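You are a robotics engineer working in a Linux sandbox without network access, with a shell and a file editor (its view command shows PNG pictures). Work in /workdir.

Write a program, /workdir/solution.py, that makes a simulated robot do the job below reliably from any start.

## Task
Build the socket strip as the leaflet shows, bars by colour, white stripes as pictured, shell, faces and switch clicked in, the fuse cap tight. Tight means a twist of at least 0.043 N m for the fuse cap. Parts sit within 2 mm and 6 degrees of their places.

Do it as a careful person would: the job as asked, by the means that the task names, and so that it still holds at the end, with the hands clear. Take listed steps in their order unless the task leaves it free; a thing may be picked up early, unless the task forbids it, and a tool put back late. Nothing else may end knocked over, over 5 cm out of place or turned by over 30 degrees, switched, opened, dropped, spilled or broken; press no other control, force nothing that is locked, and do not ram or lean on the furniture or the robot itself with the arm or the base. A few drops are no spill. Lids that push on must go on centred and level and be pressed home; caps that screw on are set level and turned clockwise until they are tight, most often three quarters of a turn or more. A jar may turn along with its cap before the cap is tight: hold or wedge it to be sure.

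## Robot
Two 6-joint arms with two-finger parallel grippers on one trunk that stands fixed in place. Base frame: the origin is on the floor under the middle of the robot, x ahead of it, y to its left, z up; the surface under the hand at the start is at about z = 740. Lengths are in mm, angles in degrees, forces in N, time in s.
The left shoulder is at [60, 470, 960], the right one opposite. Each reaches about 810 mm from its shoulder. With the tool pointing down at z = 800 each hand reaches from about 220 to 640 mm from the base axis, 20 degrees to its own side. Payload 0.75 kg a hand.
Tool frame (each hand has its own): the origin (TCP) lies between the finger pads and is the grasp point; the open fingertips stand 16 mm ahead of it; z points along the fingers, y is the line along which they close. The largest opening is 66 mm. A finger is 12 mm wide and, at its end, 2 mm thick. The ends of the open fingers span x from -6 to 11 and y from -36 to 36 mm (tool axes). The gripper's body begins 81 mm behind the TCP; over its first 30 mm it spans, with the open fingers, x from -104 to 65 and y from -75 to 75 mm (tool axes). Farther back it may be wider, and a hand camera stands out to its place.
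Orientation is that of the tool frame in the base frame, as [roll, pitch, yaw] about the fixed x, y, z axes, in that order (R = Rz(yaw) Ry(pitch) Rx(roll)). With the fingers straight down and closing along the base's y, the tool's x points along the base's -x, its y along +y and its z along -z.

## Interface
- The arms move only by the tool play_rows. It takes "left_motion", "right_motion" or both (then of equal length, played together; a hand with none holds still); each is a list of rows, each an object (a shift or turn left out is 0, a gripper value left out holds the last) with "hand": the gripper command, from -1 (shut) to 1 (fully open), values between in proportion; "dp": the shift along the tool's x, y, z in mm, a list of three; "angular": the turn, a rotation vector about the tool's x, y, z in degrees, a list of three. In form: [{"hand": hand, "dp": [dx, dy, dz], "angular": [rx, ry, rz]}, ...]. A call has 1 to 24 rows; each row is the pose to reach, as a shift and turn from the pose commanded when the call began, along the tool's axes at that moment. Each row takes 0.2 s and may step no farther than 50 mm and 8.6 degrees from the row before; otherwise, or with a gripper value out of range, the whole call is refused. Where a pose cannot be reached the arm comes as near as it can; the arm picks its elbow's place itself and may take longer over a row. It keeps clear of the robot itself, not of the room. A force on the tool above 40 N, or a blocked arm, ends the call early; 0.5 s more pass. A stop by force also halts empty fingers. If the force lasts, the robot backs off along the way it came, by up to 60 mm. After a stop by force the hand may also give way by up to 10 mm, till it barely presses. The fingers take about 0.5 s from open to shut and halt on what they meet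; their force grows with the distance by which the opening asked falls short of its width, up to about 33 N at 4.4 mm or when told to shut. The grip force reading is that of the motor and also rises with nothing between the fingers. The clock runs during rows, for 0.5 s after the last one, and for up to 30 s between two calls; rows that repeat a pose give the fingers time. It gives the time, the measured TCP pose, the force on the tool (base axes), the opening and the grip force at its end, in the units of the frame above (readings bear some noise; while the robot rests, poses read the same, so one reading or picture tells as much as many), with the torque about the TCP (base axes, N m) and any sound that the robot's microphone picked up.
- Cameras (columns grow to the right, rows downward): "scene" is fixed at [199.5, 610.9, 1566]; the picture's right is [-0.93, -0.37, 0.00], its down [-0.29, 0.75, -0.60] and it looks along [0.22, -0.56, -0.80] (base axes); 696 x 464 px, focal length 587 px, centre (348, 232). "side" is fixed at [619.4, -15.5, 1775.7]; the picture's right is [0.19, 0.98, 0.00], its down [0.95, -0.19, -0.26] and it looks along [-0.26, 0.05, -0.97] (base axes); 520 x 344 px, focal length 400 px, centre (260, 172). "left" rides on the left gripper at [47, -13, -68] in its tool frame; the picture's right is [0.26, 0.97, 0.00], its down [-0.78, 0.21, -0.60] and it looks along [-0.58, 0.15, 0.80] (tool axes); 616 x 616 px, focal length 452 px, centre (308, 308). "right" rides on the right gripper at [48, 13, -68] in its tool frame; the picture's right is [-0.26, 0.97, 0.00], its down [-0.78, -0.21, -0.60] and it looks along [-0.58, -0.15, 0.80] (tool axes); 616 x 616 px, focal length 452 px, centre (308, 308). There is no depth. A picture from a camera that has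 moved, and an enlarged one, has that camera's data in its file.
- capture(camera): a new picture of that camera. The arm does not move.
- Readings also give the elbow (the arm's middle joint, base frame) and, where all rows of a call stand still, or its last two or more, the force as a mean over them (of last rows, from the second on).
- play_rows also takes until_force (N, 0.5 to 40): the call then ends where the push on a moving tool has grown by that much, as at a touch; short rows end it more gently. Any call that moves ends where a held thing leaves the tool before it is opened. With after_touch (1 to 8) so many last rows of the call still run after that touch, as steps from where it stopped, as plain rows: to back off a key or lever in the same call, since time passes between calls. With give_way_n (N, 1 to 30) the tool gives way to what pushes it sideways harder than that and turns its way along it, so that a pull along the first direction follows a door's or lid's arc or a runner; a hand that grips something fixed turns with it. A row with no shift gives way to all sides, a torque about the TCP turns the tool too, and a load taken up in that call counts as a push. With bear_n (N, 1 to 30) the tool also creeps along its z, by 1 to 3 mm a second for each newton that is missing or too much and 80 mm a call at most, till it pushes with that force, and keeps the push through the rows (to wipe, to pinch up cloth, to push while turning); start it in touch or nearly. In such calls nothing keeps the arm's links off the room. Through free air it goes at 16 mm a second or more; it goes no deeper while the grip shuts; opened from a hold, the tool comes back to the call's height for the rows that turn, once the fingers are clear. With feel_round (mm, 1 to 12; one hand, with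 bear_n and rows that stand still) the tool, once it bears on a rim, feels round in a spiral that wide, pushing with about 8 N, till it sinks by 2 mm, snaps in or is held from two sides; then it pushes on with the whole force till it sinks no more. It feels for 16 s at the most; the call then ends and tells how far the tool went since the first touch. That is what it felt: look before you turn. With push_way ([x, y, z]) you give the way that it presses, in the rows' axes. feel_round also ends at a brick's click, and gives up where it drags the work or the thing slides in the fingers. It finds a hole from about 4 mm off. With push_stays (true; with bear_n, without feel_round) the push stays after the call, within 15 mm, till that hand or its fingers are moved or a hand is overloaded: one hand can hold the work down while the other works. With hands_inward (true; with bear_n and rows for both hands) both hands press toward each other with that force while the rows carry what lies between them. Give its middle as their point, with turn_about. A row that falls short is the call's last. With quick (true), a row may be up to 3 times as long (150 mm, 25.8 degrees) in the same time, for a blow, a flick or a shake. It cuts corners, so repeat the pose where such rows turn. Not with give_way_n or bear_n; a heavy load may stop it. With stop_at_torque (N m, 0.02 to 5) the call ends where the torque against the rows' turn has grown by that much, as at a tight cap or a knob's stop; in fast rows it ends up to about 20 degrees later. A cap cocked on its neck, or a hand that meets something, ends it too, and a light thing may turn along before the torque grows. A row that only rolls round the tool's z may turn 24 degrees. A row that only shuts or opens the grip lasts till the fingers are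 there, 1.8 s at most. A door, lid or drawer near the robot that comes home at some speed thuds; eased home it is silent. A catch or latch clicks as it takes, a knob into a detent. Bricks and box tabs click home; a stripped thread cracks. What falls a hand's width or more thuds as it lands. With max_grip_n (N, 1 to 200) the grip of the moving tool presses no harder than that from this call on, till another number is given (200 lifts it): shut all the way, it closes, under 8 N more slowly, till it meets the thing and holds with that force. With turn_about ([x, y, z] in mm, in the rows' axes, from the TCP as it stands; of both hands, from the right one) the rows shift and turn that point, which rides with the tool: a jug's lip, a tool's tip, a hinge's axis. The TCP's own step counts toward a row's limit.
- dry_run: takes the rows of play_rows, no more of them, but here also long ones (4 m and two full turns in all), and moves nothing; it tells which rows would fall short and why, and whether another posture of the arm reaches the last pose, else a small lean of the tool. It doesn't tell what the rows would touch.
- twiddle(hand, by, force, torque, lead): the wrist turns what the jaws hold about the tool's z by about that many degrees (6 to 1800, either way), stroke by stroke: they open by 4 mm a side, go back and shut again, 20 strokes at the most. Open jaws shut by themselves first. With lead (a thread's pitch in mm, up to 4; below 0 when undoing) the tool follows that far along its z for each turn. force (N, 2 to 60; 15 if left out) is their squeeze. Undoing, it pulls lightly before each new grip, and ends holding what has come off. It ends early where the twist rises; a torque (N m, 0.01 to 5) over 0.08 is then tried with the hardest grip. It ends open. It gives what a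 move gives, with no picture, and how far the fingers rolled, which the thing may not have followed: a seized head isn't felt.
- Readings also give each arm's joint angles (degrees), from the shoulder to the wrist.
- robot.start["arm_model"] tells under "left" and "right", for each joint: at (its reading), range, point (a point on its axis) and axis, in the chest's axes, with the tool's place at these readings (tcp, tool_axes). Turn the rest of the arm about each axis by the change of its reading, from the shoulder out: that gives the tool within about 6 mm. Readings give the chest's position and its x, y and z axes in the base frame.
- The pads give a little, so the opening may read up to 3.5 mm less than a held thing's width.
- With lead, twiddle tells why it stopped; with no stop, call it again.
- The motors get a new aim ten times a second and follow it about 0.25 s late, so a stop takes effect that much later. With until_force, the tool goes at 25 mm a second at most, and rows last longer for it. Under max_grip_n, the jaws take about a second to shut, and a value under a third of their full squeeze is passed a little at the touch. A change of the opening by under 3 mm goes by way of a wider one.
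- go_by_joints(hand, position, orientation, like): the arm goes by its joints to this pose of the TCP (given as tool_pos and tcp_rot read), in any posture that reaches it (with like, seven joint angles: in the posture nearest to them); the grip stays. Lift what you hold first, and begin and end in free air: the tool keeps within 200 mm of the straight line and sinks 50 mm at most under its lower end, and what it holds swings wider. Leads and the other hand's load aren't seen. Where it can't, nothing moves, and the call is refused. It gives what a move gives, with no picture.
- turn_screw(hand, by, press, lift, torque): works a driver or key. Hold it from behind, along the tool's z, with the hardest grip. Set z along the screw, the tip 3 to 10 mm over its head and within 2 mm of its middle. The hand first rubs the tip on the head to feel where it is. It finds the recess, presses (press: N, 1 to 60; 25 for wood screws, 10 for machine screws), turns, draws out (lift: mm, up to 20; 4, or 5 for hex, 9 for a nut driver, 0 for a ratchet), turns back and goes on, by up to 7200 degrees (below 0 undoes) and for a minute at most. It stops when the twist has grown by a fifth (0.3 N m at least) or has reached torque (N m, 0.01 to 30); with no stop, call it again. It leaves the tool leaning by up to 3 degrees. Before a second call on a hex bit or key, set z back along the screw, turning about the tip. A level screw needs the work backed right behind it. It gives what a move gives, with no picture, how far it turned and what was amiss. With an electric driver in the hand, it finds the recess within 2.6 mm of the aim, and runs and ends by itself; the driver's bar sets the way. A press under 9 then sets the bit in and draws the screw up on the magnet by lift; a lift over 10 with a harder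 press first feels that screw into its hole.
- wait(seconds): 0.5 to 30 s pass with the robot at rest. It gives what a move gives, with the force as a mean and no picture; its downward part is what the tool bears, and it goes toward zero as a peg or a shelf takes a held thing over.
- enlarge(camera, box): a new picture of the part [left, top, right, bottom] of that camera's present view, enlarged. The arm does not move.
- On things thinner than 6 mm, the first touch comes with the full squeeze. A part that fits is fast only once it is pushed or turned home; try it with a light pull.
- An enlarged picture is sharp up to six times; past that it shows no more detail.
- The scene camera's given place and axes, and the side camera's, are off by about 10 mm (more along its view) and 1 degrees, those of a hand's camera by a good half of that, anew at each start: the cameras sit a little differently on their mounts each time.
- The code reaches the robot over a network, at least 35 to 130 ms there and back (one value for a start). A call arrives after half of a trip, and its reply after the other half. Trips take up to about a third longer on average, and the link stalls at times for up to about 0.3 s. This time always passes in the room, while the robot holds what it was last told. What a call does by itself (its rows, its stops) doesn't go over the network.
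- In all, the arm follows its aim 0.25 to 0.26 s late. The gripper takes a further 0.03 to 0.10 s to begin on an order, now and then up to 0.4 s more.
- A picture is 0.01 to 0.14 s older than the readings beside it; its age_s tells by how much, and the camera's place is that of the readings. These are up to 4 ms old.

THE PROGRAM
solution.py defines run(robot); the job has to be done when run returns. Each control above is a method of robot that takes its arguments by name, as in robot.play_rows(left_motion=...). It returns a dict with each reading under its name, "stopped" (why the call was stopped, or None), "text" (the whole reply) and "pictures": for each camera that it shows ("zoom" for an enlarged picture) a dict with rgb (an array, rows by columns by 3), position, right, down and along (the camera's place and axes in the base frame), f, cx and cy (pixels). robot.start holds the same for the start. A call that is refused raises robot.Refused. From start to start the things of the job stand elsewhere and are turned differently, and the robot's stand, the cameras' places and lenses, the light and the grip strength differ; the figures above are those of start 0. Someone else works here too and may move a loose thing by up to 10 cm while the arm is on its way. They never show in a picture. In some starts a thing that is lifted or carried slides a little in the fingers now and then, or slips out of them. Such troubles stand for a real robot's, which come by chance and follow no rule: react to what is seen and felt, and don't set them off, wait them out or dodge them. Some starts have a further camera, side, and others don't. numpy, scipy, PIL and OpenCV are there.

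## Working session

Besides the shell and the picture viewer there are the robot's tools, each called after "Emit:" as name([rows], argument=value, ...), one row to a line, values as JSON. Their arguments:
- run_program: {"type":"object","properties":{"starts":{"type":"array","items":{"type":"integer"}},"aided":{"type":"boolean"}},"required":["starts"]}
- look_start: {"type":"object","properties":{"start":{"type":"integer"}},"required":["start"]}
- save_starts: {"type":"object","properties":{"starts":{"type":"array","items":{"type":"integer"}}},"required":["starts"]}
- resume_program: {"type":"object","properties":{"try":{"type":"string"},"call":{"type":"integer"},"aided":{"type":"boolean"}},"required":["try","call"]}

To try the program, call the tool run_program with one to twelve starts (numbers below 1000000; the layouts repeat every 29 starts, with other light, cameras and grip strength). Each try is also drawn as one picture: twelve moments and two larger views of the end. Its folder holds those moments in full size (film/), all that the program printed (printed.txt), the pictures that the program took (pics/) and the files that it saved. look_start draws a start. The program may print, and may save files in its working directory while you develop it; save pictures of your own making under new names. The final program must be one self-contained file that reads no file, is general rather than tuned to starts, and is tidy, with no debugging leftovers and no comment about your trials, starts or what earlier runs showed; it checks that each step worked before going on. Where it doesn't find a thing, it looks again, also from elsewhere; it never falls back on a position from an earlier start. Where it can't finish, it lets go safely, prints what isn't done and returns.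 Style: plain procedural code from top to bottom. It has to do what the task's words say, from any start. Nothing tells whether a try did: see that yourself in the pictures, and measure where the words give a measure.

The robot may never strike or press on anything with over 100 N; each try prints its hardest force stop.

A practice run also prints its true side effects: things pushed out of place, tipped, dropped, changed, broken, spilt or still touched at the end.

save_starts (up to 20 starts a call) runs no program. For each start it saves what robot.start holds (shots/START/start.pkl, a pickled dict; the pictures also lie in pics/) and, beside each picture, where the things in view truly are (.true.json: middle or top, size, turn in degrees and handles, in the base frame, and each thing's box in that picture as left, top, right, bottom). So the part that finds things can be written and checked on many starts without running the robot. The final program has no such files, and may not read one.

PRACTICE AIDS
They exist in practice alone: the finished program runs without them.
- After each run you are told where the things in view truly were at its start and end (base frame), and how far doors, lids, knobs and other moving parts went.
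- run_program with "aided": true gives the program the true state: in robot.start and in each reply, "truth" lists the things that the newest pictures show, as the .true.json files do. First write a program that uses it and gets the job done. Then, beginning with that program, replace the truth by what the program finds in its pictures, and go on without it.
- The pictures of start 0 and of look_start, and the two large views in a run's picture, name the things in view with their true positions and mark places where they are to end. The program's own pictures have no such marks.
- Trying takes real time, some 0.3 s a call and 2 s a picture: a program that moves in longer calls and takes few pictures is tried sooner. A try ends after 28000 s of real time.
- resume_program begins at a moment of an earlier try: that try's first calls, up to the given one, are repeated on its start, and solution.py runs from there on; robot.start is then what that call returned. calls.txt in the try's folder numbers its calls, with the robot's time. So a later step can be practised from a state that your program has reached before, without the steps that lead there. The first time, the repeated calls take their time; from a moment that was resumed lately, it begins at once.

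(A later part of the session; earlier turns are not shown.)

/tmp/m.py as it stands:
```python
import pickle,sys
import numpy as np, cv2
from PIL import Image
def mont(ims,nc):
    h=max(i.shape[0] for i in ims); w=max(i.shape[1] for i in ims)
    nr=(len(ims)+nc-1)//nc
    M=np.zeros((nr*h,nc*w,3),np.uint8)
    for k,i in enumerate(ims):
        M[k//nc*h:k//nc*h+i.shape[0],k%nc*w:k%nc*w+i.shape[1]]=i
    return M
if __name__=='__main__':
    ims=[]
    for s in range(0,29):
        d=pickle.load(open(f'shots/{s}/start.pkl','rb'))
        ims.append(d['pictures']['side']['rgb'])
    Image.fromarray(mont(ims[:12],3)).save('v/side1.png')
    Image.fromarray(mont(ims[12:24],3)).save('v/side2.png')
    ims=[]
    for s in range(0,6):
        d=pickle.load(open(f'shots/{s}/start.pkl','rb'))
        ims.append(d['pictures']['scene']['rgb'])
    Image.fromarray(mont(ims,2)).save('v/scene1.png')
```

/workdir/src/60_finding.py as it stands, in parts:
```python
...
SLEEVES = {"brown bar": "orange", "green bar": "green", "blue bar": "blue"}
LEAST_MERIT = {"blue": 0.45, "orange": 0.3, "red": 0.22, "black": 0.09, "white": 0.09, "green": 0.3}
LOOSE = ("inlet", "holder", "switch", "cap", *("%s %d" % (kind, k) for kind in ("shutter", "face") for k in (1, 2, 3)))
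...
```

```bash
cd /workdir; cat src/30_arms.py; cat d.py; cat x.py | head -70
```

```text
# ---------------------------------------------------------------------------- arms

UPPER_ARM = np.array([59.55, 0, 300])
FOREARM, WRIST_TO_TCP = 300.0, 199.7
JOINT_LOW = np.array([-100, -60, 24, -120, 14, -168])
JOINT_HIGH = np.array([100, 69.5, 160, 120, 119, 168])
TRUNK_FRONT, TRUNK_TOP = 170.0, 885.0
COMPLIANCE = np.array([0.6, 0.3, 0.26, 0.9, 0.9, 0.9])  # degrees per N m


def shoulder(hand):
    return np.array([60.0, 470 * SIDE[hand], 960])


def pose_at(hand, q):
    """The tool's pose at these six joint angles."""
    s = -SIDE[hand]
    R = about(2, s * q[..., 0]) @ about(1, q[..., 1])
    p = shoulder(hand) + R @ UPPER_ARM
    R = R @ about(1, q[..., 2])
    p = p + R[..., 2] * FOREARM
    R = R @ about(2, s * q[..., 3]) @ about(1, q[..., 4])
    return pose(p + R[..., 2] * WRIST_TO_TCP, R @ about(2, s * q[..., 5]))


def joints_at(hand, T):
    """The inverse of pose_at. Beyond its reach the arm is stretched toward the pose."""
    wrist = T[..., :3, 3] - T[..., :3, 2] * WRIST_TO_TCP - shoulder(hand)
    upper, crook = norm(UPPER_ARM), np.arctan2(UPPER_ARM[0], UPPER_ARM[2])
    waist = np.degrees(np.arctan2(wrist[..., 1], wrist[..., 0]))
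    cosine = (np.sum(wrist**2, -1) - upper**2 - FOREARM**2) / (2 * upper * FOREARM)
    bend = np.arccos(np.clip(cosine, -1, 1))
    lean = np.arctan2(norm(wrist[..., :2], axis=-1), wrist[..., 2])
    lean = lean - np.arctan2(FOREARM * np.sin(bend), upper + FOREARM * np.cos(bend))
    M = np.swapaxes(about(2, waist) @ about(1, np.degrees(lean + bend)), -1, -2) @ T[..., :3, :3]
    s = -SIDE[hand]
    return np.degrees(np.stack([
        s * np.radians(waist), lean - crook, bend + crook, s * np.arctan2(M[..., 1, 2], M[..., 0, 2]),
        np.arccos(np.clip(M[..., 2, 2], -1, 1)), s * np.arctan2(M[..., 2, 1], -M[..., 2, 0])], -1))


def true_pose(hand, q, errors=None):
    """Where the tool truly is at these readings. Errors: joint offsets, shift, camera mount."""
    errors = ARM[hand]["errors"] if errors is None else errors
    return moved(pose_at(hand, q + errors[..., :6]), errors[..., 6:9])


def mount(hand, errors=None):
    """The camera's pose in the tool frame."""
    errors = ARM[hand]["errors"] if errors is None else errors
    return ARM[hand]["given_mount"] @ pose(errors[..., 9:12], rotation(errors[..., 12:15]))


def joints_for(hand, T):
    errors = ARM[hand]["errors"]
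    return joints_at(hand, moved(T, -errors[6:9])) - errors[:6]


def within_range(q, margin=0):
    margin = margin * np.array([1, 0.25, 1, 1, 1, 1])
    return ((q > JOINT_LOW + margin) & (q < JOINT_HIGH - margin)).all(-1)


def tool(hand):
    return true_pose(hand, ARM[hand]["q"])


def read_pose(reply, hand):
    R = Rotation.from_euler("xyz", reply[hand + "_tcp_rot"], degrees=True).as_matrix()
    return pose(reply[hand + "_tool_pos"], R)


def take_in(reply, active=None):
    """Keeps a reply's readings, and counts the catches heard to close less those heard to open.

    After a stop the moving arm is aimed at where it stands.
    """
    STATE["reply"], text = reply, reply.get("text", "")
    STATE["clicks"] += text.count("snap") + text.count("click") - text.count("pop")
    for hand in HANDS:
        arm = ARM[hand]
        arm["q"] = joints_at(hand, read_pose(reply, hand))
        arm["width"] = reply[hand + "_gripper_width"]
        if hand == active and reply["stopped"]:
            arm["aim"] = arm["q"].copy()
        elif hand == active and "out of reach" in text:
            arm["aim"] = arm["q"] - trailing(arm["q"], np.zeros(6))
        if arm["held"]:
            THING[arm["held"]]["pose"] = tool(hand) @ arm["grip"]
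    if active and ARM[active]["held"] and "left the tool" in (reply["stopped"] or ""):
        name, ARM[active]["held"] = ARM[active]["held"], None
        raise Trouble("the %s slipped from the fingers" % name)
    return reply


def trailing(q, way):
    """How far joints that move this way (-1 to 1) stay off their aim, by weight and friction."""
    upper, fore, roll, pitch = np.radians([q[1] + 11, q[1] + q[2], q[3], q[4]])
    hand = np.sin(fore) * np.cos(pitch) + np.cos(fore) * np.sin(pitch) * np.cos(roll)
    load = np.array([1, np.sin(upper), np.sin(fore), hand])
    sag = [0, load @ [0.26, 0.95, 0.55, 0.14], load @ [0.04, 0, 0.46, 0.08],
           -0.4 * np.sin(fore) * np.sin(roll) * np.sin(pitch),
           0.38 * (np.sin(fore) * np.cos(roll) * np.cos(pitch) + np.cos(fore) * np.sin(pitch)), 0]
    friction = [0.24, load @ [0.31, 0.47, 0.11, 0.08], 0.45, 0.15, 0.15, 0.22]
    return np.array(sag) - way * np.array(friction)


def play(hand, aims, grip=None, **options):
    """Plays one row for each of these joint aims."""
    arm = ARM[hand]
    back = inv(pose_at(hand, arm["aim"]))
    rows = []
    for aim in aims:
        step = back @ pose_at(hand, aim)
        rows.append({"dp": step[:3, 3].tolist(), "angular": turn_of(step).tolist()})
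        if grip is not None:
            rows[-1]["hand"] = float(np.clip(grip / 33 - 1, -1, 1))
    reply = STATE["robot"].play_rows(**{hand + "_motion": rows}, **options)
    arm["aim"] = np.array(aims[-1])
    return take_in(reply, hand)


def aims_along(hand, path):
    """The joint aims that make the joints pass through these readings despite their friction."""
    aims, last, way = [], ARM[hand]["q"], np.zeros(6)
    for q in path:
        moving = np.abs(q - last) > 0.05
        way = np.where(moving, np.sign(q - last), way)
        last = np.where(moving, q, last)
        aims.append(q - trailing(q, way) - ARM[hand]["bias"])
    return aims


def follow(hand, path, grip=None, **options):
    """Moves through these joint readings, one row each. Tells whether it was not stopped."""
    aims = [ARM[hand]["aim"]]
    for aim in aims_along(hand, path):
        step = inv(pose_at(hand, aims[-1])) @ pose_at(hand, aim)
        count = int(max(norm(step[:3, 3]) / 46, norm(turn_of(step)) / 8.2)) + 1
        aims += list(np.linspace(aims[-1], aim, count + 1)[1:])
    for first in range(1, len(aims), 20):
        reply = play(hand, aims[first:first + 20], grip, **options)
        if reply["stopped"] or "robot's body" in reply["text"]:
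            return False
    return True


def straight(hand, start, end, pace):
    """Joint readings along a straight line of the tool, in steps of at most pace."""
    turn = turn_of(end @ inv(start))
    shift = end[:3, 3] - start[:3, 3]
    count = int(max(norm(shift) / pace, norm(turn) / min(7, pace))) + 1
    u = np.arange(1, count + 1)[:, None] / count
    return list(joints_for(hand, pose(start[:3, 3] + u * shift, rotation(u * turn) @ start[:3, :3])))


def rest(seconds=0.5):
    return take_in(STATE["robot"].wait(seconds=seconds))


def error_at(hand, goal, point=16 * Z):
    """How far this point of the tool is from where it would be at the goal."""
    return apply(tool(hand), point) - apply(goal, point)


def descend(hand, goal, rise, grip=None, **options):
    """Comes down slowly to the pose from straight above it, and learns from what it misses."""
    top = moved(goal, rise * Z)
    path = straight(hand, tool(hand), top, 10)
    return follow(hand, path + path[-1:] + straight(hand, top, goal, 2.5), grip, **options)


def learn(hand, goal, gain=0.6):
    ARM[hand]["bias"] = ARM[hand]["bias"] + gain * np.clip(ARM[hand]["q"] - joints_for(hand, goal), -1, 1)


def settle(hand, goal, tolerance, grip=None, point=16 * Z):
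    """Brings the point of the tool to its goal in free air."""
    for _ in range(6):
        if not descend(hand, goal, 8, grip):
            raise Trouble("the %s arm was stopped on its way down" % hand)
        learn(hand, goal)
        if norm(error_at(hand, goal, point) * [1, 1, 0.5]) < tolerance:
            return


def sink(hand, goal):
    """Lowers the tool in short stages, so that it cannot press hard. Tells whether nothing held it up."""
    while True:
        height = error_at(hand, goal)[2]
        stage = moved(goal, max(height - 8, 0) * Z)
        if not follow(hand, straight(hand, tool(hand), stage, 2.5)) or error_at(hand, stage)[2] > 4:
            return False
        if height <= 8:
            return True


def relax(hand):
    """Aims the arm just below where it stands, so that it hardly presses and does not pull."""
    follow(hand, [joints_for(hand, moved(tool(hand), -0.8 * Z))] * 2)


def press(hand, point, newtons):
    """Presses straight down at this point of the tool."""
    q = ARM[hand]["q"]
    lever = (apply(pose_at(hand, q + np.eye(6)), point) - apply(pose_at(hand, q), point))[:, 2]
    push = -newtons * np.degrees(lever) / 1000 * COMPLIANCE
    aims = np.linspace(ARM[hand]["aim"], aims_along(hand, [q + push])[0], 6)
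    play(hand, [*aims[1:], aims[-1]])


def set_grip(hand, width, **options):
    return play(hand, [ARM[hand]["aim"]] * 2, width, **options)


def hand_hull():
    """Points on the shut hand in the tool frame, and how each shifts with the opening."""
    points = []
    for back in (0, 3, 6, 10, 14, 19, 25, 32, 40, 50, 70):
        rear, front, inner, outer = finger_section(0, back)
        points += [(x, side * y, 16 - back, side / 2) for x in np.linspace(rear, front, 4)
                   for y in (inner, outer) for side in (-1, 1)]
    for xs, ys, zs in (((-28, 30), np.linspace(-76, 76, 7), (-80, -112)),
                       ((40, 66), (-27, 0, 27), (-62, -92)),
                       ((-105, -75, -45), (-26, 0, 26), (-98, -140)),
                       ((-32, 32), (-36, 36), (-150, -200, -235))):
        points += [(x, y, z, 0) for x in xs for y in ys for z in zs]
    return np.array(points)[:, :3], np.array(points)[:, 3:] * Y


HAND_POINTS, HAND_SPREAD = hand_hull()


def hand_points(width):
    return HAND_POINTS + np.asarray(width)[..., None, None] * HAND_SPREAD


def body_gap(poses):
    """How far the hand stays from the robot's trunk at these poses."""
    points = apply(poses, HAND_POINTS[~HAND_SPREAD.any(1)])
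    return np.maximum(points[..., 0] - TRUNK_FRONT, points[..., 2] - TRUNK_TOP).min(-1)


def hull_of(kind):
    """Points on the outer edges of a part."""
    model = MODEL[kind]
    points = model["P"][model["convex"]]
    return points[:: max(1, len(points) // 150)]


def carried_points(hand):
    points = hand_points(ARM[hand]["width"])
    held = ARM[hand]["held"]
    if held:
        points = np.r_[points, apply(ARM[hand]["grip"], hull_of(THING[held]["kind"]))]
    return points


def raised(hand, T, points, level):
    """The pose above T with all points above the level, drawn in to stay within reach."""
    T = moved(T, Z * max(0, level - apply(T, points)[:, 2].min()))
    while body_gap(T) < 10:
        T = moved(T, 5 * Z)
    inward = unit((shoulder(hand) - T[:3, 3] + T[:3, 2] * WRIST_TO_TCP) * [1, 1, 0])
    while joints_for(hand, T)[2] < JOINT_LOW[2]:
        T = moved(T, 3 * inward)
    return T


def travel(hand, goal, grip=None, level=BOARD_Z + 80):
    """Goes to the pose over the top of everything on the table."""
    points = carried_points(hand)
    start = tool(hand)
    ARM[hand]["bias"] = np.zeros(6)
    first, last = raised(hand, start, points, level), raised(hand, goal, points, level)
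    a, b = joints_for(hand, first), joints_for(hand, last)
    way = pose_at(hand, np.linspace(a, b, 21))
    step = inv(way[:-1]) @ way[1:]
    count = int(20 * max(norm(step[:, :3, 3], axis=1).max() / 40, norm(turn_of(step), axis=1).max() / 7.5))
    path = straight(hand, start, first, 25) if norm(first - start) > 1 else []
    path += [joints_for(hand, raised(hand, true_pose(hand, q), points, level))
             for q in np.linspace(a, b, count + 2)[1:]]
    if norm(last - goal) > 1:
        path += straight(hand, last, goal, 15)
    if not follow(hand, path + path[-1:], grip):
        raise Trouble("the %s arm was stopped on its way" % hand)
    miss = ARM[hand]["q"] - path[-1]
    ARM[hand]["aim"] += miss - np.clip(miss, -0.4, 0.4)


def park(hand):
    goal = downward([330, 420 * SIDE[hand], 960], -15 * SIDE[hand])
    if norm(tool(hand)[:3, 3] - goal[:3, 3]) > 40:
        travel(hand, goal)


def bring(hand, goal):
    """Travels with one arm, the other being out of its way. Empty fingers open."""
    park(HANDS[1 - HANDS.index(hand)])
    STATE["active"] = hand
    travel(hand, goal, None if ARM[hand]["held"] else 66)


from main import *
import main, pickle, glob, json, time
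from m import mont
from PIL import Image
np.set_printoptions(precision=2,suppress=True,linewidth=170)
def load(run):
    d=pickle.load(open(glob.glob(f'runs/{run}/out.pkl')[0],'rb'))
    for h in HANDS: ARM[h]=dict(errors=np.zeros(15),given_mount=d['mount'][h],way=np.zeros(6),trail=np.zeros((2,6)),held=None,width=66)
    THING.clear()
    for v in d['V']: v['rgb']=cv2.imdecode(v.pop('jpg'),1); update_view(v)
    return d
def draw(view,model,T,im=None,col=(255,0,255),screens=()):
    im=view['rgb'].copy() if im is None else im
    for u in edges_in_view(view,MODEL[model] if isinstance(model,str) else model,T,screens)[1]: cv2.circle(im,(int(u[0]*8),int(u[1]*8)),5,col,-1,cv2.LINE_AA,3)
    return im
def show(ims,nc,name='a',scale=1):
    M=mont(ims,nc)
    if scale!=1: M=cv2.resize(M,None,fx=scale,fy=scale,interpolation=cv2.INTER_AREA)
    Image.fromarray(M).save(f'v/{name}.png')
def truth(s):
    th={}
    for f in glob.glob(f'shots/{s%29}/pics/*.true.json'):
        for t in json.load(open(f))['things']: th[(t['name'],tuple(t['centre']))]=t
    return list(th.values())
def setup(run):
    d=load(run)
    for h in HANDS: ARM[h]['errors']=d['errors'][h]
    for v in d['V']: update_view(v)
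    STATE['board']=d['L']['board']
    for k in('lower','upper'): THING[k]=dict(kind=k,pose=d['L'][k])
    d['S']=[v for v in d['V'] if v['name']=='survey']; balance_white(d['S'])
    tl=[t for t in d['truth'] if t['name']=='lower shell'][0]; d['W']=d['L']['lower']@inv(flat(*tl['centre'][:2],751,tl['yaw']))
    return d
RUNS=['011_start6','011_start19']+[f'012_start{s}' for s in(1,4,5,7,8,9,10,12,13,16,20,27)]
def state(run,tag):
    a,t,s=pickle.load(open(f'runs/{run}/state_{tag}.pkl','rb')); ARM.update(a); THING.clear(); THING.update(t); STATE.update(s)
def pic(run,name,hand,width=None):
    j=json.load(open(f'runs/{run}/pics/{name}.json')); j['rgb']=cv2.imread(f'runs/{run}/pics/{name}.png')[...,::-1].copy()
    if width is not None: ARM[hand]['width']=width
    return make_view(hand,j)
def rect(view,T,x0,x1,y0,y1,z,s=16):
    """view rectified onto plane z of frame T, with mm ticks"""
    xs,ys=np.arange(x0,x1,1/s),np.arange(y0,y1,1/s); P=np.dstack([*np.meshgrid(xs,ys),np.full((len(ys),len(xs)),z)])
    im=cv2.remap(view['rgb'],project(view,apply(T,P)).astype(np.float32),None,cv2.INTER_CUBIC); im=np.uint8(255*(im/max(np.percentile(im,99),1)).clip(0,1)**.8)
    for x in range(int(np.ceil(x0)),int(x1)):
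        u=int((x-x0)*s); cv2.line(im,(u,0),(u,14 if x%5==0 else 6),(255,255,0),1)
        if x%5==0: cv2.putText(im,str(x),(u-12,28),0,.4,(255,255,0),1)
    for y in range(int(np.ceil(y0)),int(y1)):
        u=int((y-y0)*s); cv2.line(im,(0,u),(14 if y%5==0 else 6,u),(255,255,0),1)
        if y%5==0: cv2.putText(im,str(y),(16,u+4),0,.4,(255,255,0),1)
    return im
def replay(run,n=12):
    "offline begin() + survey views from saved pictures"
    import os
    STATE.update(sightings=[]); THING.clear()
    for hand in HANDS:
        j=json.load(open(f'runs/{run}/pics/000_{hand}.json'))
        ARM[hand]=dict(errors=np.zeros(15),bias=np.zeros(6),held=None,width=66,lens=dict(f=j['f'],cx=j['cx'],cy=j['cy'],size=616))
        ARM[hand]['j']=j
    return sorted(glob.glob(f'runs/{run}/pics/*.json'))
# development helpers
import sys; sys.path.insert(0,'/workdir')
from main import *
import main, pickle, time
np.set_printoptions(precision=1,suppress=True,linewidth=200)
N=[0]
import builtins
def log(*a): builtins.print(*a,file=open('log.txt','a'))
def note(name,view,T,score,firmness):
    try: note_(name,view,T,score,firmness)
    except Exception as e: log('note failed',name,score,e)
def note_(name,view,T,score,firmness):
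    th=THING[name]; m=MODEL[th['kind']]; before=T if th['pose'] is None else th['pose']; im=view['rgb'].copy()
    for u in edges_in_view(view,m,T,screens_for(name) if th["pose"] is not None else ())[1]: cv2.circle(im,(int(u[0]*8),int(u[1]*8)),5,(255,0,255),-1,cv2.LINE_AA,3)
    N[0]+=1; cv2.imwrite(f'n{N[0]:03d}_{name}.jpg'.replace(' ','_'),im[...,::-1])
    if False:
        h=view['hand']; pickle.dump(dict(name=name,kind=th['kind'],T=T,before=before,jpg=cv2.imencode('.jpg',view['rgb'],[1,95])[1],view={k:view[k] for k in('hand','f','width','centre','q')},arm={k:ARM[h][k] for k in('errors','given_mount','white')}),open(f'h{N[0]:03d}.pkl','wb'))
    sd=np.sqrt(np.diag(inv(firmness+belief(50,50))))
    log(f'  [{N[0]}] {sys._getframe(3).f_code.co_name} {name} {score:.2f}',apply(T,m['mid'])-apply(before,m['mid']),turn_of(T@inv(before)),'sd',sd[:3])
main.say=log
def both(*a): log(*a); builtins.print(*a)
main.print=both
main.note=note
KIND={'lower shell':'lower','upper shell':'upper','power inlet':'inlet','fuse holder':'holder','ceramic fuse':'fuse','safety shutter':'shutter','switch button':'switch','fuse cap':'cap','socket face':'face'}
def from_truth(TR,L):
    tl=[t for t in TR if t['name']=='lower shell'][0]
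    W=L['lower']@inv(flat(*tl['centre'][:2],751,tl['yaw'])); STATE['board']=L['board']; STATE['W']=W
    for t in TR:
        kind='bar' if 'bar' in t['name'] else KIND.get(t['name'])
        if not kind: continue
        name=t['name'].split()[0]+' bar' if kind=='bar' else kind
        if kind in('shutter','face'): name+=' %d'%sum(x['kind']==kind for x in THING.values())
        THING[name]=dict(kind=kind,pose=L.get(kind,W@flat(*t['centre'][:2],t['foot_top_z'][0],t['yaw'])),tilt=t['tilt'])
    THING['rack']=dict(kind='rack',pose=moved(THING['green bar']['pose'],-2*Z)); THING['block']=dict(kind='block',pose=moved(THING['fuse']['pose'],-2*Z))
def dump(tag):
    pickle.dump((ARM,THING,{k:v for k,v in STATE.items() if k not in('robot','reply','lens')}),open(f'state_{tag}.pkl','wb')); log('dump',tag,'t',STATE['reply']['time_s'])
def restore(robot,path):
    a,t,s=pickle.load(open(path,'rb')); ARM.update(a); THING.update(t); STATE.update(s); STATE['robot']=robot; take_in(robot.start)
SEAT={**{c+' bar':(flat(45,y,3),7) for c,y in GROOVES_Y.items()},'inlet':(flat(-118.6,0,3),19),'holder':(flat(-82,0,3),7),'upper':(flat(0,0,16),21.7),**{f'shutter {i}':(flat(u,0,29.3),2.7) for i,u in enumerate(SOCKETS_X)},**{f'face {i}':(flat(u,0,32),7) for i,u in enumerate(SOCKETS_X)},'fuse':(flat(-82,0,24),24),'switch':(flat(-52,0,27),12),'cap':(flat(-82,0,44),4)}
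def force(h): return np.array(STATE['reply'][h+'_wrist_force'])
def sound(): return [l for l in STATE['reply']['text'].split('\n') if 'sound' in l.lower() or 'click' in l.lower()]
def tell(robot,h,names):
    r=robot.capture(camera='scene'); W=STATE['W']
    lo=[t for t in r['truth'] if t['name']=='lower shell']
    for t in r['truth']:
        if any(n in t['name'] for n in names): print('   truth',t['name'],t['centre'],t['yaw'],t['tilt'],t.get('foot_top_z'))
LOG=[]
_play=main.play
def play(hand,aims,grip=None,**o):
    r=_play(hand,aims,grip,**o)
    LOG.append(dict(hand=hand,aim=np.array(aims[-1]),q=ARM[hand]['q'].copy(),F=np.array(r[hand+'_wrist_force']),M=np.array(r[hand+'_wrist_torque']),stopped=r['stopped'],o=o))
    s=short(r)
    if s: log('      *',s)
    return r
main.play=play
def short(r): return ' | '.join(l for l in r['text'].split('\n') if l and not any(l.startswith(k) for k in('left_','right_','chest','time_s','left joints','right joints','stops so far')))[:260]
main.force=force; main.checkpoint=dump


def report(TR):
    tl=[t for t in TR if t['name']=='lower shell'][0]; W=STATE['W']=THING['lower']['pose']@inv(flat(*tl['centre'][:2],751,tl['yaw'])); o=[]
    for n,th in THING.items():
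        c=[t for t in TR if (n.split()[0] in t['name'] and 'bar' in t['name'] if th['kind']=='bar' else KIND.get(t['name'])==th['kind'])]
        if not c or th['pose'] is None: continue
        t=min(c,key=lambda t:norm(apply(W,np.array(t['centre']))-middle_of(n))); e=norm(apply(W,np.array(t['centre']))-middle_of(n)); per=360/FOLD[th['kind']]
        dy=(yaw_of(inv(W)@th['pose'])-t['yaw']+per/2)%per-per/2 if per>20 and t['tilt']<60 else 0; dt=angle_between(th['pose'][:3,2],Z)-t['tilt']
        if e>3 or abs(dy)>4 or abs(dt)>4: o.append(f'{n} e{e:.0f} yaw{dy:.0f} tilt{dt:.0f}')
    print('REPORT',o,'t',STATE['reply']['time_s'],'cpu',round(time.process_time()))

def run(robot):
```

```bash
cd /workdir; sed -n 88,103p runs/038_start81/log.txt; sed -n 229,260p runs/038_start81/log.txt | cut -c1-200; grep -n "finger_section" -A22 src/20_models.py | head -70
```

```text
inlet direct left 15.0 t 458.6
carry inlet left 3.4 [350.   0. 751.] -165.0 tilt 0.0
  [42] sight_part inlet 0.45 [ 0.9 -0.4  0.4] [-0.4  0.3 -0.2] sd [0.1 0.1 0.2]
   at grasp [ -7.5   0.5 -16.5] 20
  [43] sight_part inlet 0.47 [-0.   0.1 -0.2] [-0.  -0.1  0. ] sd [0.1 0.1 0.2]
   at grasp [-0.8  0.2  1.6] 20
   closed 33.0 34.0 [ 1.5 -1.   5.3]
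  [44] pick inlet 0.26 [ 4.5 -4.3  0.3] [1.7 1.6 0.1] sd [1. 1. 1.]
   in hand 0.26 0.27 change 1.9 [ 0.2 -0.1  0.8] [-0.4  3.3 -0.5]
  [45] look_in_hand inlet 0.27 [-0.7  0.1 -0.7] [ 0.6 -3.2  0.6] sd [1. 1. 1.]
inlet direct left 0.0 t 512.6
  [46] sight_part inlet 0.16 [ 5.3 -0.9  0.1] [0.4 0.2 2.2] sd [0.2 0.2 0.7]
Trying again: the inlet is not where it was
examine inlet 0.31 [356.4  -0.4 763.3] tilt 0.0 -167.0
  [47] find_parts inlet 0.31 [0. 0. 0.] [-0.  0.  0.] sd [1. 1. 1.]
inlet direct left 0.2 t 557.4
shutter 1 direct right 5.4 t 1012.3
  [103] sight_part shutter 1 0.48 [ 0.1 -0.   0.1] [0.3 0.1 0.1] sd [0.3 0.1 1.9]
   at grasp [-0.3  1.   1.6] 27
   closed 20.8 15.0 [-0.6 -1.4 -3. ]
Trying again: the fingers did not close on the shutter 1
examine shutter 0.66 [ 624.8 -104.8  758. ] tilt 0.0 140.0
  [104] find_parts shutter 1 0.66 [0. 0. 0.] [ 0. -0. -0.] sd [1. 1. 1.]
shutter 1 direct right 5.5 t 1069.0
carry shutter 1 right 3.4 [350.   0. 751.] 165.0 tilt 0.0
  [105] sight_part shutter 1 0.58 [-0.3 -0.3  0.2] [-0.3  0.1 -0. ] sd [0.1 0.1 0.7]
   at grasp [-1.4 -0.5  1.5] 27
   closed 14.8 15.0 [-1.2 -0.  -2.2]
  [106] pick shutter 1 0.47 [-0.8  0.5  0.3] [ 0.5 -0.3 -0.3] sd [1. 1. 1.]
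   in hand 0.47 0.53 change 0.6 [ 0.2  0.1 -0.5] [-0.1  0.2 -0. ]
  [107] look_in_hand shutter 1 0.53 [-0.7 -0.6  0.5] [ 0.1 -0.  -0. ] sd [1. 1. 1.]
shutter 1 direct right 0.0 t 1119.3
  [108] sight_part shutter 1 0.38 [ 2.1 -0.6 -0.1] [-0.3 -0.1  0.1] sd [0.2 0.2 0.9]
   at grasp [0.9 1.7 2.6] 31
   closed 4.0 5.0 [-0.2 -1.1 -3.1]
  [109] pick shutter 1 0.45 [-0.3 -0.9  0.2] [ 0.1  1.5 -0.1] sd [1. 1. 1.]
DROP shutter 1 [ 378.6 -130.2  836.7]
Trying again: the shutter 1 slipped from the fingers
examine shutter 0.42 [ 381.1 -130.2  761.5] tilt 44.0 89.0
  [110] find_parts shutter 1 0.42 [0. 0. 0.] [ 0. -0.  0.] sd [1. 1. 1.]
shutter 1 direct left inf t 1165.5
carry shutter 1 right 14.2 [348.5 -48.5 753.7] 45.0 tilt 19.0
  [111] sight_part shutter 1 0.38 [ 1.7 -0.  -0.1] [-0.2 -0.2 -0. ] sd [0.2 0.1 0.6]
      * stopped in row 6 (right hand): the force on the tool passed its limit at 44 N (the readings are from after the stop); the commanded pose is now the measured one
Trying again: the right arm was stopped on its way down
examine shutter 0.53 [ 380.9 -129.9  762.2] tilt 52.0 89.0
  [112] find_parts shutter 1 0.53 [0. 0. 0.] [-0. -0. -0.] sd [1. 1. 1.]
shutter 1 direct left inf t 1212.7
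143:def finger_section(width, back):
144-    """A finger's x range and its inner and outer y at this distance behind its tip."""
145-    inner = width / 2 + 0.096 * back
146-    return -1.8 - 0.353 * back, 8.2 + 0.194 * back, inner, inner + 1.66 + 0.356 * min(back, 50)
147-
148-
149-def finger_model(width):
150-    """The fingers' edges that their own camera sees."""
151-    lines = []
152-    for side in (-1, 1):
153-        corners = []
154-        for back in (0, 30):
155:            rear, front, inner, outer = finger_section(width, back)
156-            corners += [np.array([x, side * y, 16 - back])
157-                        for x, y in ((rear, inner), (front, inner), (front, outer))]
158-        lines += [(corners[i], corners[j]) for i, j in ((0, 1), (1, 2), (0, 3), (2, 5))]
159-    P = [(a + b) / 2 + spread(norm(b - a), 0.7) * (b - a) / 2 for a, b in lines]
160-    D = [0 * p + unit(b - a) for p, (a, b) in zip(P, lines)]
161-    return dict(P=np.concatenate(P), D=np.concatenate(D), mid=np.zeros(3), grid=None)
162-
163-
164-def screened(model, points, eye, samples=40):
165-    """Which points the model hides from the eye (all in the model's frame)."""
166-    ray = unit(eye - points)
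167-    ray[np.abs(ray) < 1e-6] = 1e-6
168-    a, b = (model["low"] - points) / ray, (model["high"] - points) / ray
169-    enter = np.maximum(np.minimum(a, b).max(1), 0)
170-    leave = np.maximum(a, b).min(1)
171-    hit = leave > enter
172-    t = enter[hit, None] + (leave - enter)[hit, None] * ((np.arange(samples) + 0.5) / samples) ** 1.3
173-    cells = (points[hit, None] + t[..., None] * ray[hit, None] - model["low"]) / model["cell"] + 1
174-    cells = np.minimum(cells.astype(int), np.array(model["grid"].shape) - 1)
175-    hit[hit] = model["grid"][cells[..., 0], cells[..., 1], cells[..., 2]].any(1)
176-    return hit
177-
```

```bash
cd /workdir; export OPENBLAS_NUM_THREADS=1; cat ed.py; sed -i 's/LEAST_MERIT = {"blue": 0.45,/LEAST_MERIT = {"blue": 0.35,/' src/60_finding.py; ./build.sh; printf 'import sys; sys.path.insert(0,"/workdir")\nfrom x import *\n' > solution.py; sed -n 70,100p x.py; cat strip.py; cat src/50_survey.py
```

```text
def sub(f,a,b,n=1):
    s=open(f).read(); assert a in s,(f,a); open(f,'w').write(s.replace(a,b,n))
def cut(f,a,b,new):
    s=open(f).read(); i=s.index(a); j=s.index(b,i) if b else len(s); open(f,'w').write(s[:i]+new+s[j:])
G,M,A,V,S,F,P,H,J=('/workdir/src/'+n+'.py' for n in('10_geometry','20_models','30_arms','40_vision','50_survey','60_finding','70_planning','80_handling','90_job'))
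def run(robot):
    import traceback
    try: main.run(robot)
    except Exception as e:
        log(traceback.format_exc()); builtins.print('EXC',repr(e)[:150])
        try: dump('exc')
        except Exception: pass
def quiet(*a):
    log(*a)
    if a[0].startswith(('Not done','The socket')): builtins.print(a[0][:40])
main.print=quiet
import ast,re,sys
src=open('/workdir/main.py').read(); lines=src.split('\n'); drop=set()
tree=ast.parse(src)
def dbg(n): return isinstance(n,ast.Expr) and isinstance(n.value,ast.Call) and getattr(n.value.func,'id','') in('say','note','checkpoint')
for n in ast.walk(tree):
    if dbg(n) or (isinstance(n,(ast.For,ast.If)) and all(map(dbg,n.body)) and not n.orelse): drop|=set(range(n.lineno-1,n.end_lineno))
out='\n'.join(l for i,l in enumerate(lines) if i not in drop)
out=re.sub(r'\n{4,}','\n\n\n',out).rstrip()+'\n'
ast.parse(out); open(sys.argv[1] if len(sys.argv)>1 else '/workdir/solution.py','w').write(out); print(len(out.split('\n')),'lines')
# ---------------------------------------------------------------------------- survey

# Where the left hand's camera looks (x, y), from how far, and the tool's yaw and tilt.
SURVEY = ((470, 50, 400, -35, 0), (440, 90, 330, 90, -37), (440, 270, 390, -20, -20),
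          (470, 60, 350, -105, -5), (460, 60, 390, 170, -35), (480, 250, 400, -175, -30))

ERROR_SIZES = np.array([0.5, 0.5, 0.5, 2.5, 2.5, 2.5, 10, 5, 5, 7, 7, 7, 1.2, 1.2, 1.2])
MAP_CELL = 2.0
MAP_XY = np.dstack(np.mgrid[200:800:MAP_CELL, -520:520:MAP_CELL])


def looking(hand, point, distance, yaw, tilt):
    """The tool pose that has the point in the middle of the picture."""
    T = downward(np.zeros(3), yaw, tilt)
    camera = T @ mount(hand)
    return moved(T, point - camera[..., :3, 2] * distance - camera[..., :3, 3])


def begin(robot):
    STATE.update(robot=robot, mishaps=0, clicks=0)
    for hand in HANDS:
        picture = robot.start["pictures"][hand]
        ARM[hand] = dict(errors=np.zeros(15), bias=np.zeros(6), held=None,
                         given_mount=inv(read_pose(robot.start, hand)) @ camera_pose(picture),
                         lens=dict(f=picture["f"], cx=picture["cx"], cy=picture["cy"], size=len(picture["rgb"])))
    take_in(robot.start)
    for hand in HANDS:
        q = ARM[hand]["q"]
        ARM[hand]["aim"] = q - trailing(q, np.zeros(6))


def plan_view(view, picture, z):
    """The picture laid onto the map's grid at this height, and where it is valid."""
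    pixels = project(view, np.dstack([MAP_XY, np.full(MAP_XY.shape[:2], z)]))
    pixels = pixels.clip(-99, 9999).astype(np.float32)
    return (cv2.remap(picture, pixels, None, cv2.INTER_LINEAR),
            cv2.remap(view["free"], pixels, None, cv2.INTER_NEAREST).astype(np.float32))


def shell_guesses(view):
    """Places and turns of light bars of a shell's size with something darker on both sides."""
    light, valid = plan_view(view, pyramid(view, 0).min(2), BOARD_Z + 18)
    layers = cv2.resize(np.dstack([light * valid, valid]), None, fx=0.5, fy=0.5, interpolation=cv2.INTER_AREA)
    middle = cv2.resize(MAP_XY, layers.shape[1::-1], interpolation=cv2.INTER_AREA)
    grid = np.dstack(np.mgrid[-35:36, -35:36]) * 2 * MAP_CELL
    yaws, scores = np.arange(0, 180, 6), []
    for yaw in yaws:
        along, across = np.moveaxis(grid @ about(2, yaw)[:2, :2], 2, 0)
        sums = [cv2.filter2D(layers, -1, np.float32(band / band.sum()), borderType=cv2.BORDER_CONSTANT)
                for band in ((abs(along) < 128) & (abs(across - y) < half)
                             for y, half in ((0, 24), (-41, 7), (41, 7)))]
        inner, *beside = (s[..., 0] / np.maximum(s[..., 1], 0.01) for s in sums)
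        scores.append((inner - np.maximum(*beside)) * np.sqrt(sums[0][..., 1].clip(0)) * (sums[0][..., 1] > 0.3))
    score, yaw, guesses = np.max(scores, 0), yaws[np.argmax(scores, 0)], []
    for _ in range(3):
        cell = np.unravel_index(score.argmax(), score.shape)
        if score[cell] > 0.1:
            guesses.append(flat(*middle[cell], BOARD_Z, yaw[cell]))
            along, across = np.moveaxis((middle - middle[cell]) @ about(2, yaw[cell])[:2, :2], 2, 0)
            score[(abs(along) < 200) & (abs(across) < 45)] = 0
    return guesses


def sighting(view, name, T, firmness):
    """A fitted pose of a landmark, or of the fingers, for the calibration."""
    doubt = inv(firmness + belief(100, 30)) + inv(belief(0.3, 0.06))
    return dict(hand=view["hand"], q=view["q"], name=name, seen=inv(view["camera"]) @ T,
                root=np.linalg.cholesky(inv(doubt)).T)


def calibrate(sightings, views):
    """Finds the arms' errors with which all sightings show the landmarks flat and in one place."""
    names = sorted({s["name"] for s in sightings} - {"fingers"})

    def sighted(s, errors):
        return true_pose(s["hand"], s["q"], errors) @ mount(s["hand"], errors) @ s["seen"]

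    def misfit(s, x):
        errors = x[:, 15 * HANDS.index(s["hand"]):][:, :15]
        T = sighted(s, errors)
        if s["name"] == "fingers":
            expected, mid = true_pose(s["hand"], s["q"], errors), np.zeros(3)
        else:
            place = x[:, 30 + 3 * names.index(s["name"]):]
            expected, mid = flat(place[:, 0], place[:, 1], BOARD_Z, place[:, 2]), MODEL[s["name"]]["mid"]
        return np.c_[apply(T, mid) - apply(expected, mid), turn_of(T @ inv(expected))] @ s["root"].T

    x = [ARM[hand]["errors"] for hand in HANDS]
    for name in names:
        T = np.array([sighted(s, ARM[s["hand"]]["errors"]) for s in sightings if s["name"] == name])
        typical = T[np.sqrt(norm((T[:, None] - T) * [90, 90, 90, 1], axis=(2, 3))).sum(1).argmin()]
        x.append([*typical[:2, 3], yaw_of(typical)])
    x = np.concatenate(x)
    weight = 1 / np.r_[ERROR_SIZES, ERROR_SIZES, np.full(3 * len(names), 1e4)] ** 2
    for tolerance in np.r_[np.geomspace(100, 4, 7), 4]:
        trials = x + np.r_[np.zeros((1, len(x))), np.eye(len(x)) * 1e-3]
        e = np.stack([misfit(s, trials) for s in sightings], 1)
        trust = 1 / (1 + (norm(e[0], axis=1) / tolerance) ** 2)
        e = (e * trust[:, None]).reshape(len(trials), -1)
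        J = (e[1:] - e[0]).T / 1e-3
        x = x - np.linalg.solve(J.T @ J + np.diag(weight), J.T @ e[0] + weight * x)
    ARM["left"]["errors"], ARM["right"]["errors"] = x[:15], x[15:30]
    for s, value in zip(sightings, trust):
        s["trust"] = value
    for view in views:
        update_view(view)
    return {name: flat(a, b, BOARD_Z, yaw) for name, (a, b, yaw) in zip(names, x[30:].reshape(-1, 3))}


def find_shell(view, kind, guesses, prior):
    guesses = [T @ flat(x, 0, 0, yaw) for T in guesses for yaw in (0, 180) for x in (-40, 0, 40)]
    return best_fit([view], MODEL[kind], slide(view, MODEL[kind], guesses, 1, 14)[:3], prior)


def fused(views, pictures, z):
    """The mean of the views' pictures on the map."""
    layers = [plan_view(view, picture, z) for view, picture in zip(views, pictures)]
    count = sum(valid for _, valid in layers)
    return sum(layer * valid for layer, valid in layers) / np.maximum(count, 1), count > 0


def on_map(T, kind, margin=0):
    """The map's cells under a thing that lies flat."""
    local = (MAP_XY - T[:2, 3]) @ T[:2, :2]
    model = MODEL[kind]
    return ((local > model["low"][:2] - margin) & (local < model["high"][:2] + margin)).all(2)


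def find_board(views, shell):
    """The board is the patch that has the colour of the shell's surroundings."""
    around = on_map(shell, "lower", 45) & ~on_map(shell, "lower", 20)
    layers = [plan_view(view, pyramid(view, 0), BOARD_Z) for view in views]
    votes = count = 0
    for layer, valid in layers:
        ring = layer[around & (valid > 0)]
        if len(ring) > 300:
            darker = ring[ring[:, 1] <= np.median(ring[:, 1])]
            change = layer - np.median(darker, 0)
            alike = (abs(change[..., 1]) < 0.4) & (abs(change[..., 2] - change[..., 0]) < 0.12)
            votes, count = votes + alike * valid, count + valid
    patch = cv2.morphologyEx(np.uint8(votes > count / 2), cv2.MORPH_OPEN, np.ones((5, 5), np.uint8))
    labels = cv2.connectedComponents(patch)[1]
    cells = MAP_XY[labels == np.bincount(labels[around & (patch > 0)]).argmax()]
    middle, (length, width), yaw = cv2.minAreaRect(cells.astype(np.float32))
    guess = flat(*middle, BOARD_Z, yaw + 90 * (width > length))
    guesses = [guess @ flat(x, y, 0) for x in (0, -20, 20) for y in (0, -20, 20)]
    return best_fit(views, MODEL["board"], guesses, belief([20, 20, 0.1], [0.01, 0.01, 3]))[0]


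def sight_fingers(views):
    """Fits the fingers to all views of one camera, which tells how that sits on its hand."""
    first = views[0]
    views = [dict(view, camera=first["camera"], free=np.ones_like(view["free"])) for view in views]
    shifts = np.mgrid[-6:7:6, -6:7:6, -18:19:6].reshape(3, -1).T @ first["camera"][:3, :3].T
    model = finger_model(first["width"])
    rough = best_fit(views[:3], model, moved(first["tool"], shifts), belief(6, 0.7), stages=WIDE[:4])[0]
    T, score, firmness = fit(views, model, rough, belief(3, 1), NARROW)
    say("fingers", score)
    return [sighting(first, "fingers", T, firmness / 3)] * 3 if score > 0.45 else []


def sight_shells(views):
    """Searches each view for the two shells."""
    sightings = []
    for view in views:
        guesses = shell_guesses(view)
        found = {kind: find_shell(view, kind, guesses, belief(30, 6)) for kind in ("lower", "upper")}
        for kind, (T, score, firmness) in found.items():
            rivals = [other for U, other, _ in found.values()
                      if other > score > 0 and norm(U[:2, 3] - T[:2, 3]) < 60]
            if score > 0.5 and not rivals:
                sightings.append(sighting(view, kind, T, firmness))
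    return sightings


def sight_landmarks(views, places):
    """Fits the landmarks in each view, from where they are thought to be."""
    sightings = []
    for view in views:
        for name, place in places.items():
            screens = [(other, T) for other, T in places.items() if other not in (name, "board")]
            T, score, firmness = fit([view], MODEL[name], place, belief(10, 2), screens=screens)
            if score > 0.4:
                sightings.append(sighting(view, name, T, firmness))
    return sightings


def calibrate_by(views):
    """Calibrates both arms by their fingers, the shells and the board, and gives the places of these."""
    fingers = [s for hand in HANDS for s in sight_fingers([view for view in views if view["hand"] == hand])]
    if len({s["hand"] for s in fingers}) < 2:
        return None
    calibrate(fingers, views)
    places = calibrate(fingers + sight_shells(views), views)
    for turn in range(3):
        if not {"lower", "upper"} <= set(places):
            return None
        if turn == 1:
            places["board"] = find_board(views, places["lower"])
        sightings = sight_landmarks(views, places)
        places = calibrate(fingers + sightings, views)
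    trusted = [s["hand"] for s in sightings if s["trust"] > 0.5]
    say("calibrated", [trusted.count(hand) for hand in HANDS], len(sightings))
    return places if len(places) == 3 and min(map(trusted.count, HANDS)) >= 6 else None


def survey_views(hand, shift=(0, 0)):
    views, side = [], SIDE[hand]
    for x, y, distance, yaw, tilt in SURVEY:
        goal = looking(hand, np.array([x + shift[0], side * y + shift[1], BOARD_Z]), distance, side * yaw, tilt)
        if within_range(joints_for(hand, goal)) and body_gap(goal) > 10:
            bring(hand, goal)
            views.append(snap(hand))
    return views


def look_at(point, radius, toward=Z, hands=HANDS, unlike=(), distance=190):
    """A close view of the point, from about the given direction and not from those of others."""
    yaw, tilt = (a.ravel() for a in np.meshgrid(np.arange(0, 360, 15), np.arange(-45, 31, 7.5)))
    options = []
    for hand in hands:
        poses = looking(hand, point, distance, yaw, tilt)
        back = -(poses @ mount(hand))[:, :3, 2]
        lowest = apply(poses, carried_points(hand))[..., 2].min(1)
        poses = moved(poses, back * (np.maximum(BOARD_Z + 80 - lowest, 0) / back[:, 2])[:, None])
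        q = joints_for(hand, poses)
        cost = angle_between(back, toward) + 0.12 * abs(q - ARM[hand]["q"]).max(1)
        cost += 25 * (hand != STATE.get("active")) + 1000 * (~within_range(q, 3) | (body_gap(poses) < 15))
        cost += 4 * np.maximum(angle_between(back, Z) - 45, 0)
        for view in unlike:
            cost += 3 * np.maximum(40 - angle_between(back, view["camera"][:3, 3] - point), 0)
        options.append((cost.min(), hand, poses[cost.argmin()]))
    cost, hand, goal = min(options, key=lambda option: option[0])
    if cost >= 1000:
        raise OutOfReach("no camera reaches the place %s" % point.round())
    bring(hand, goal)
    return snap(hand, point, radius)
```

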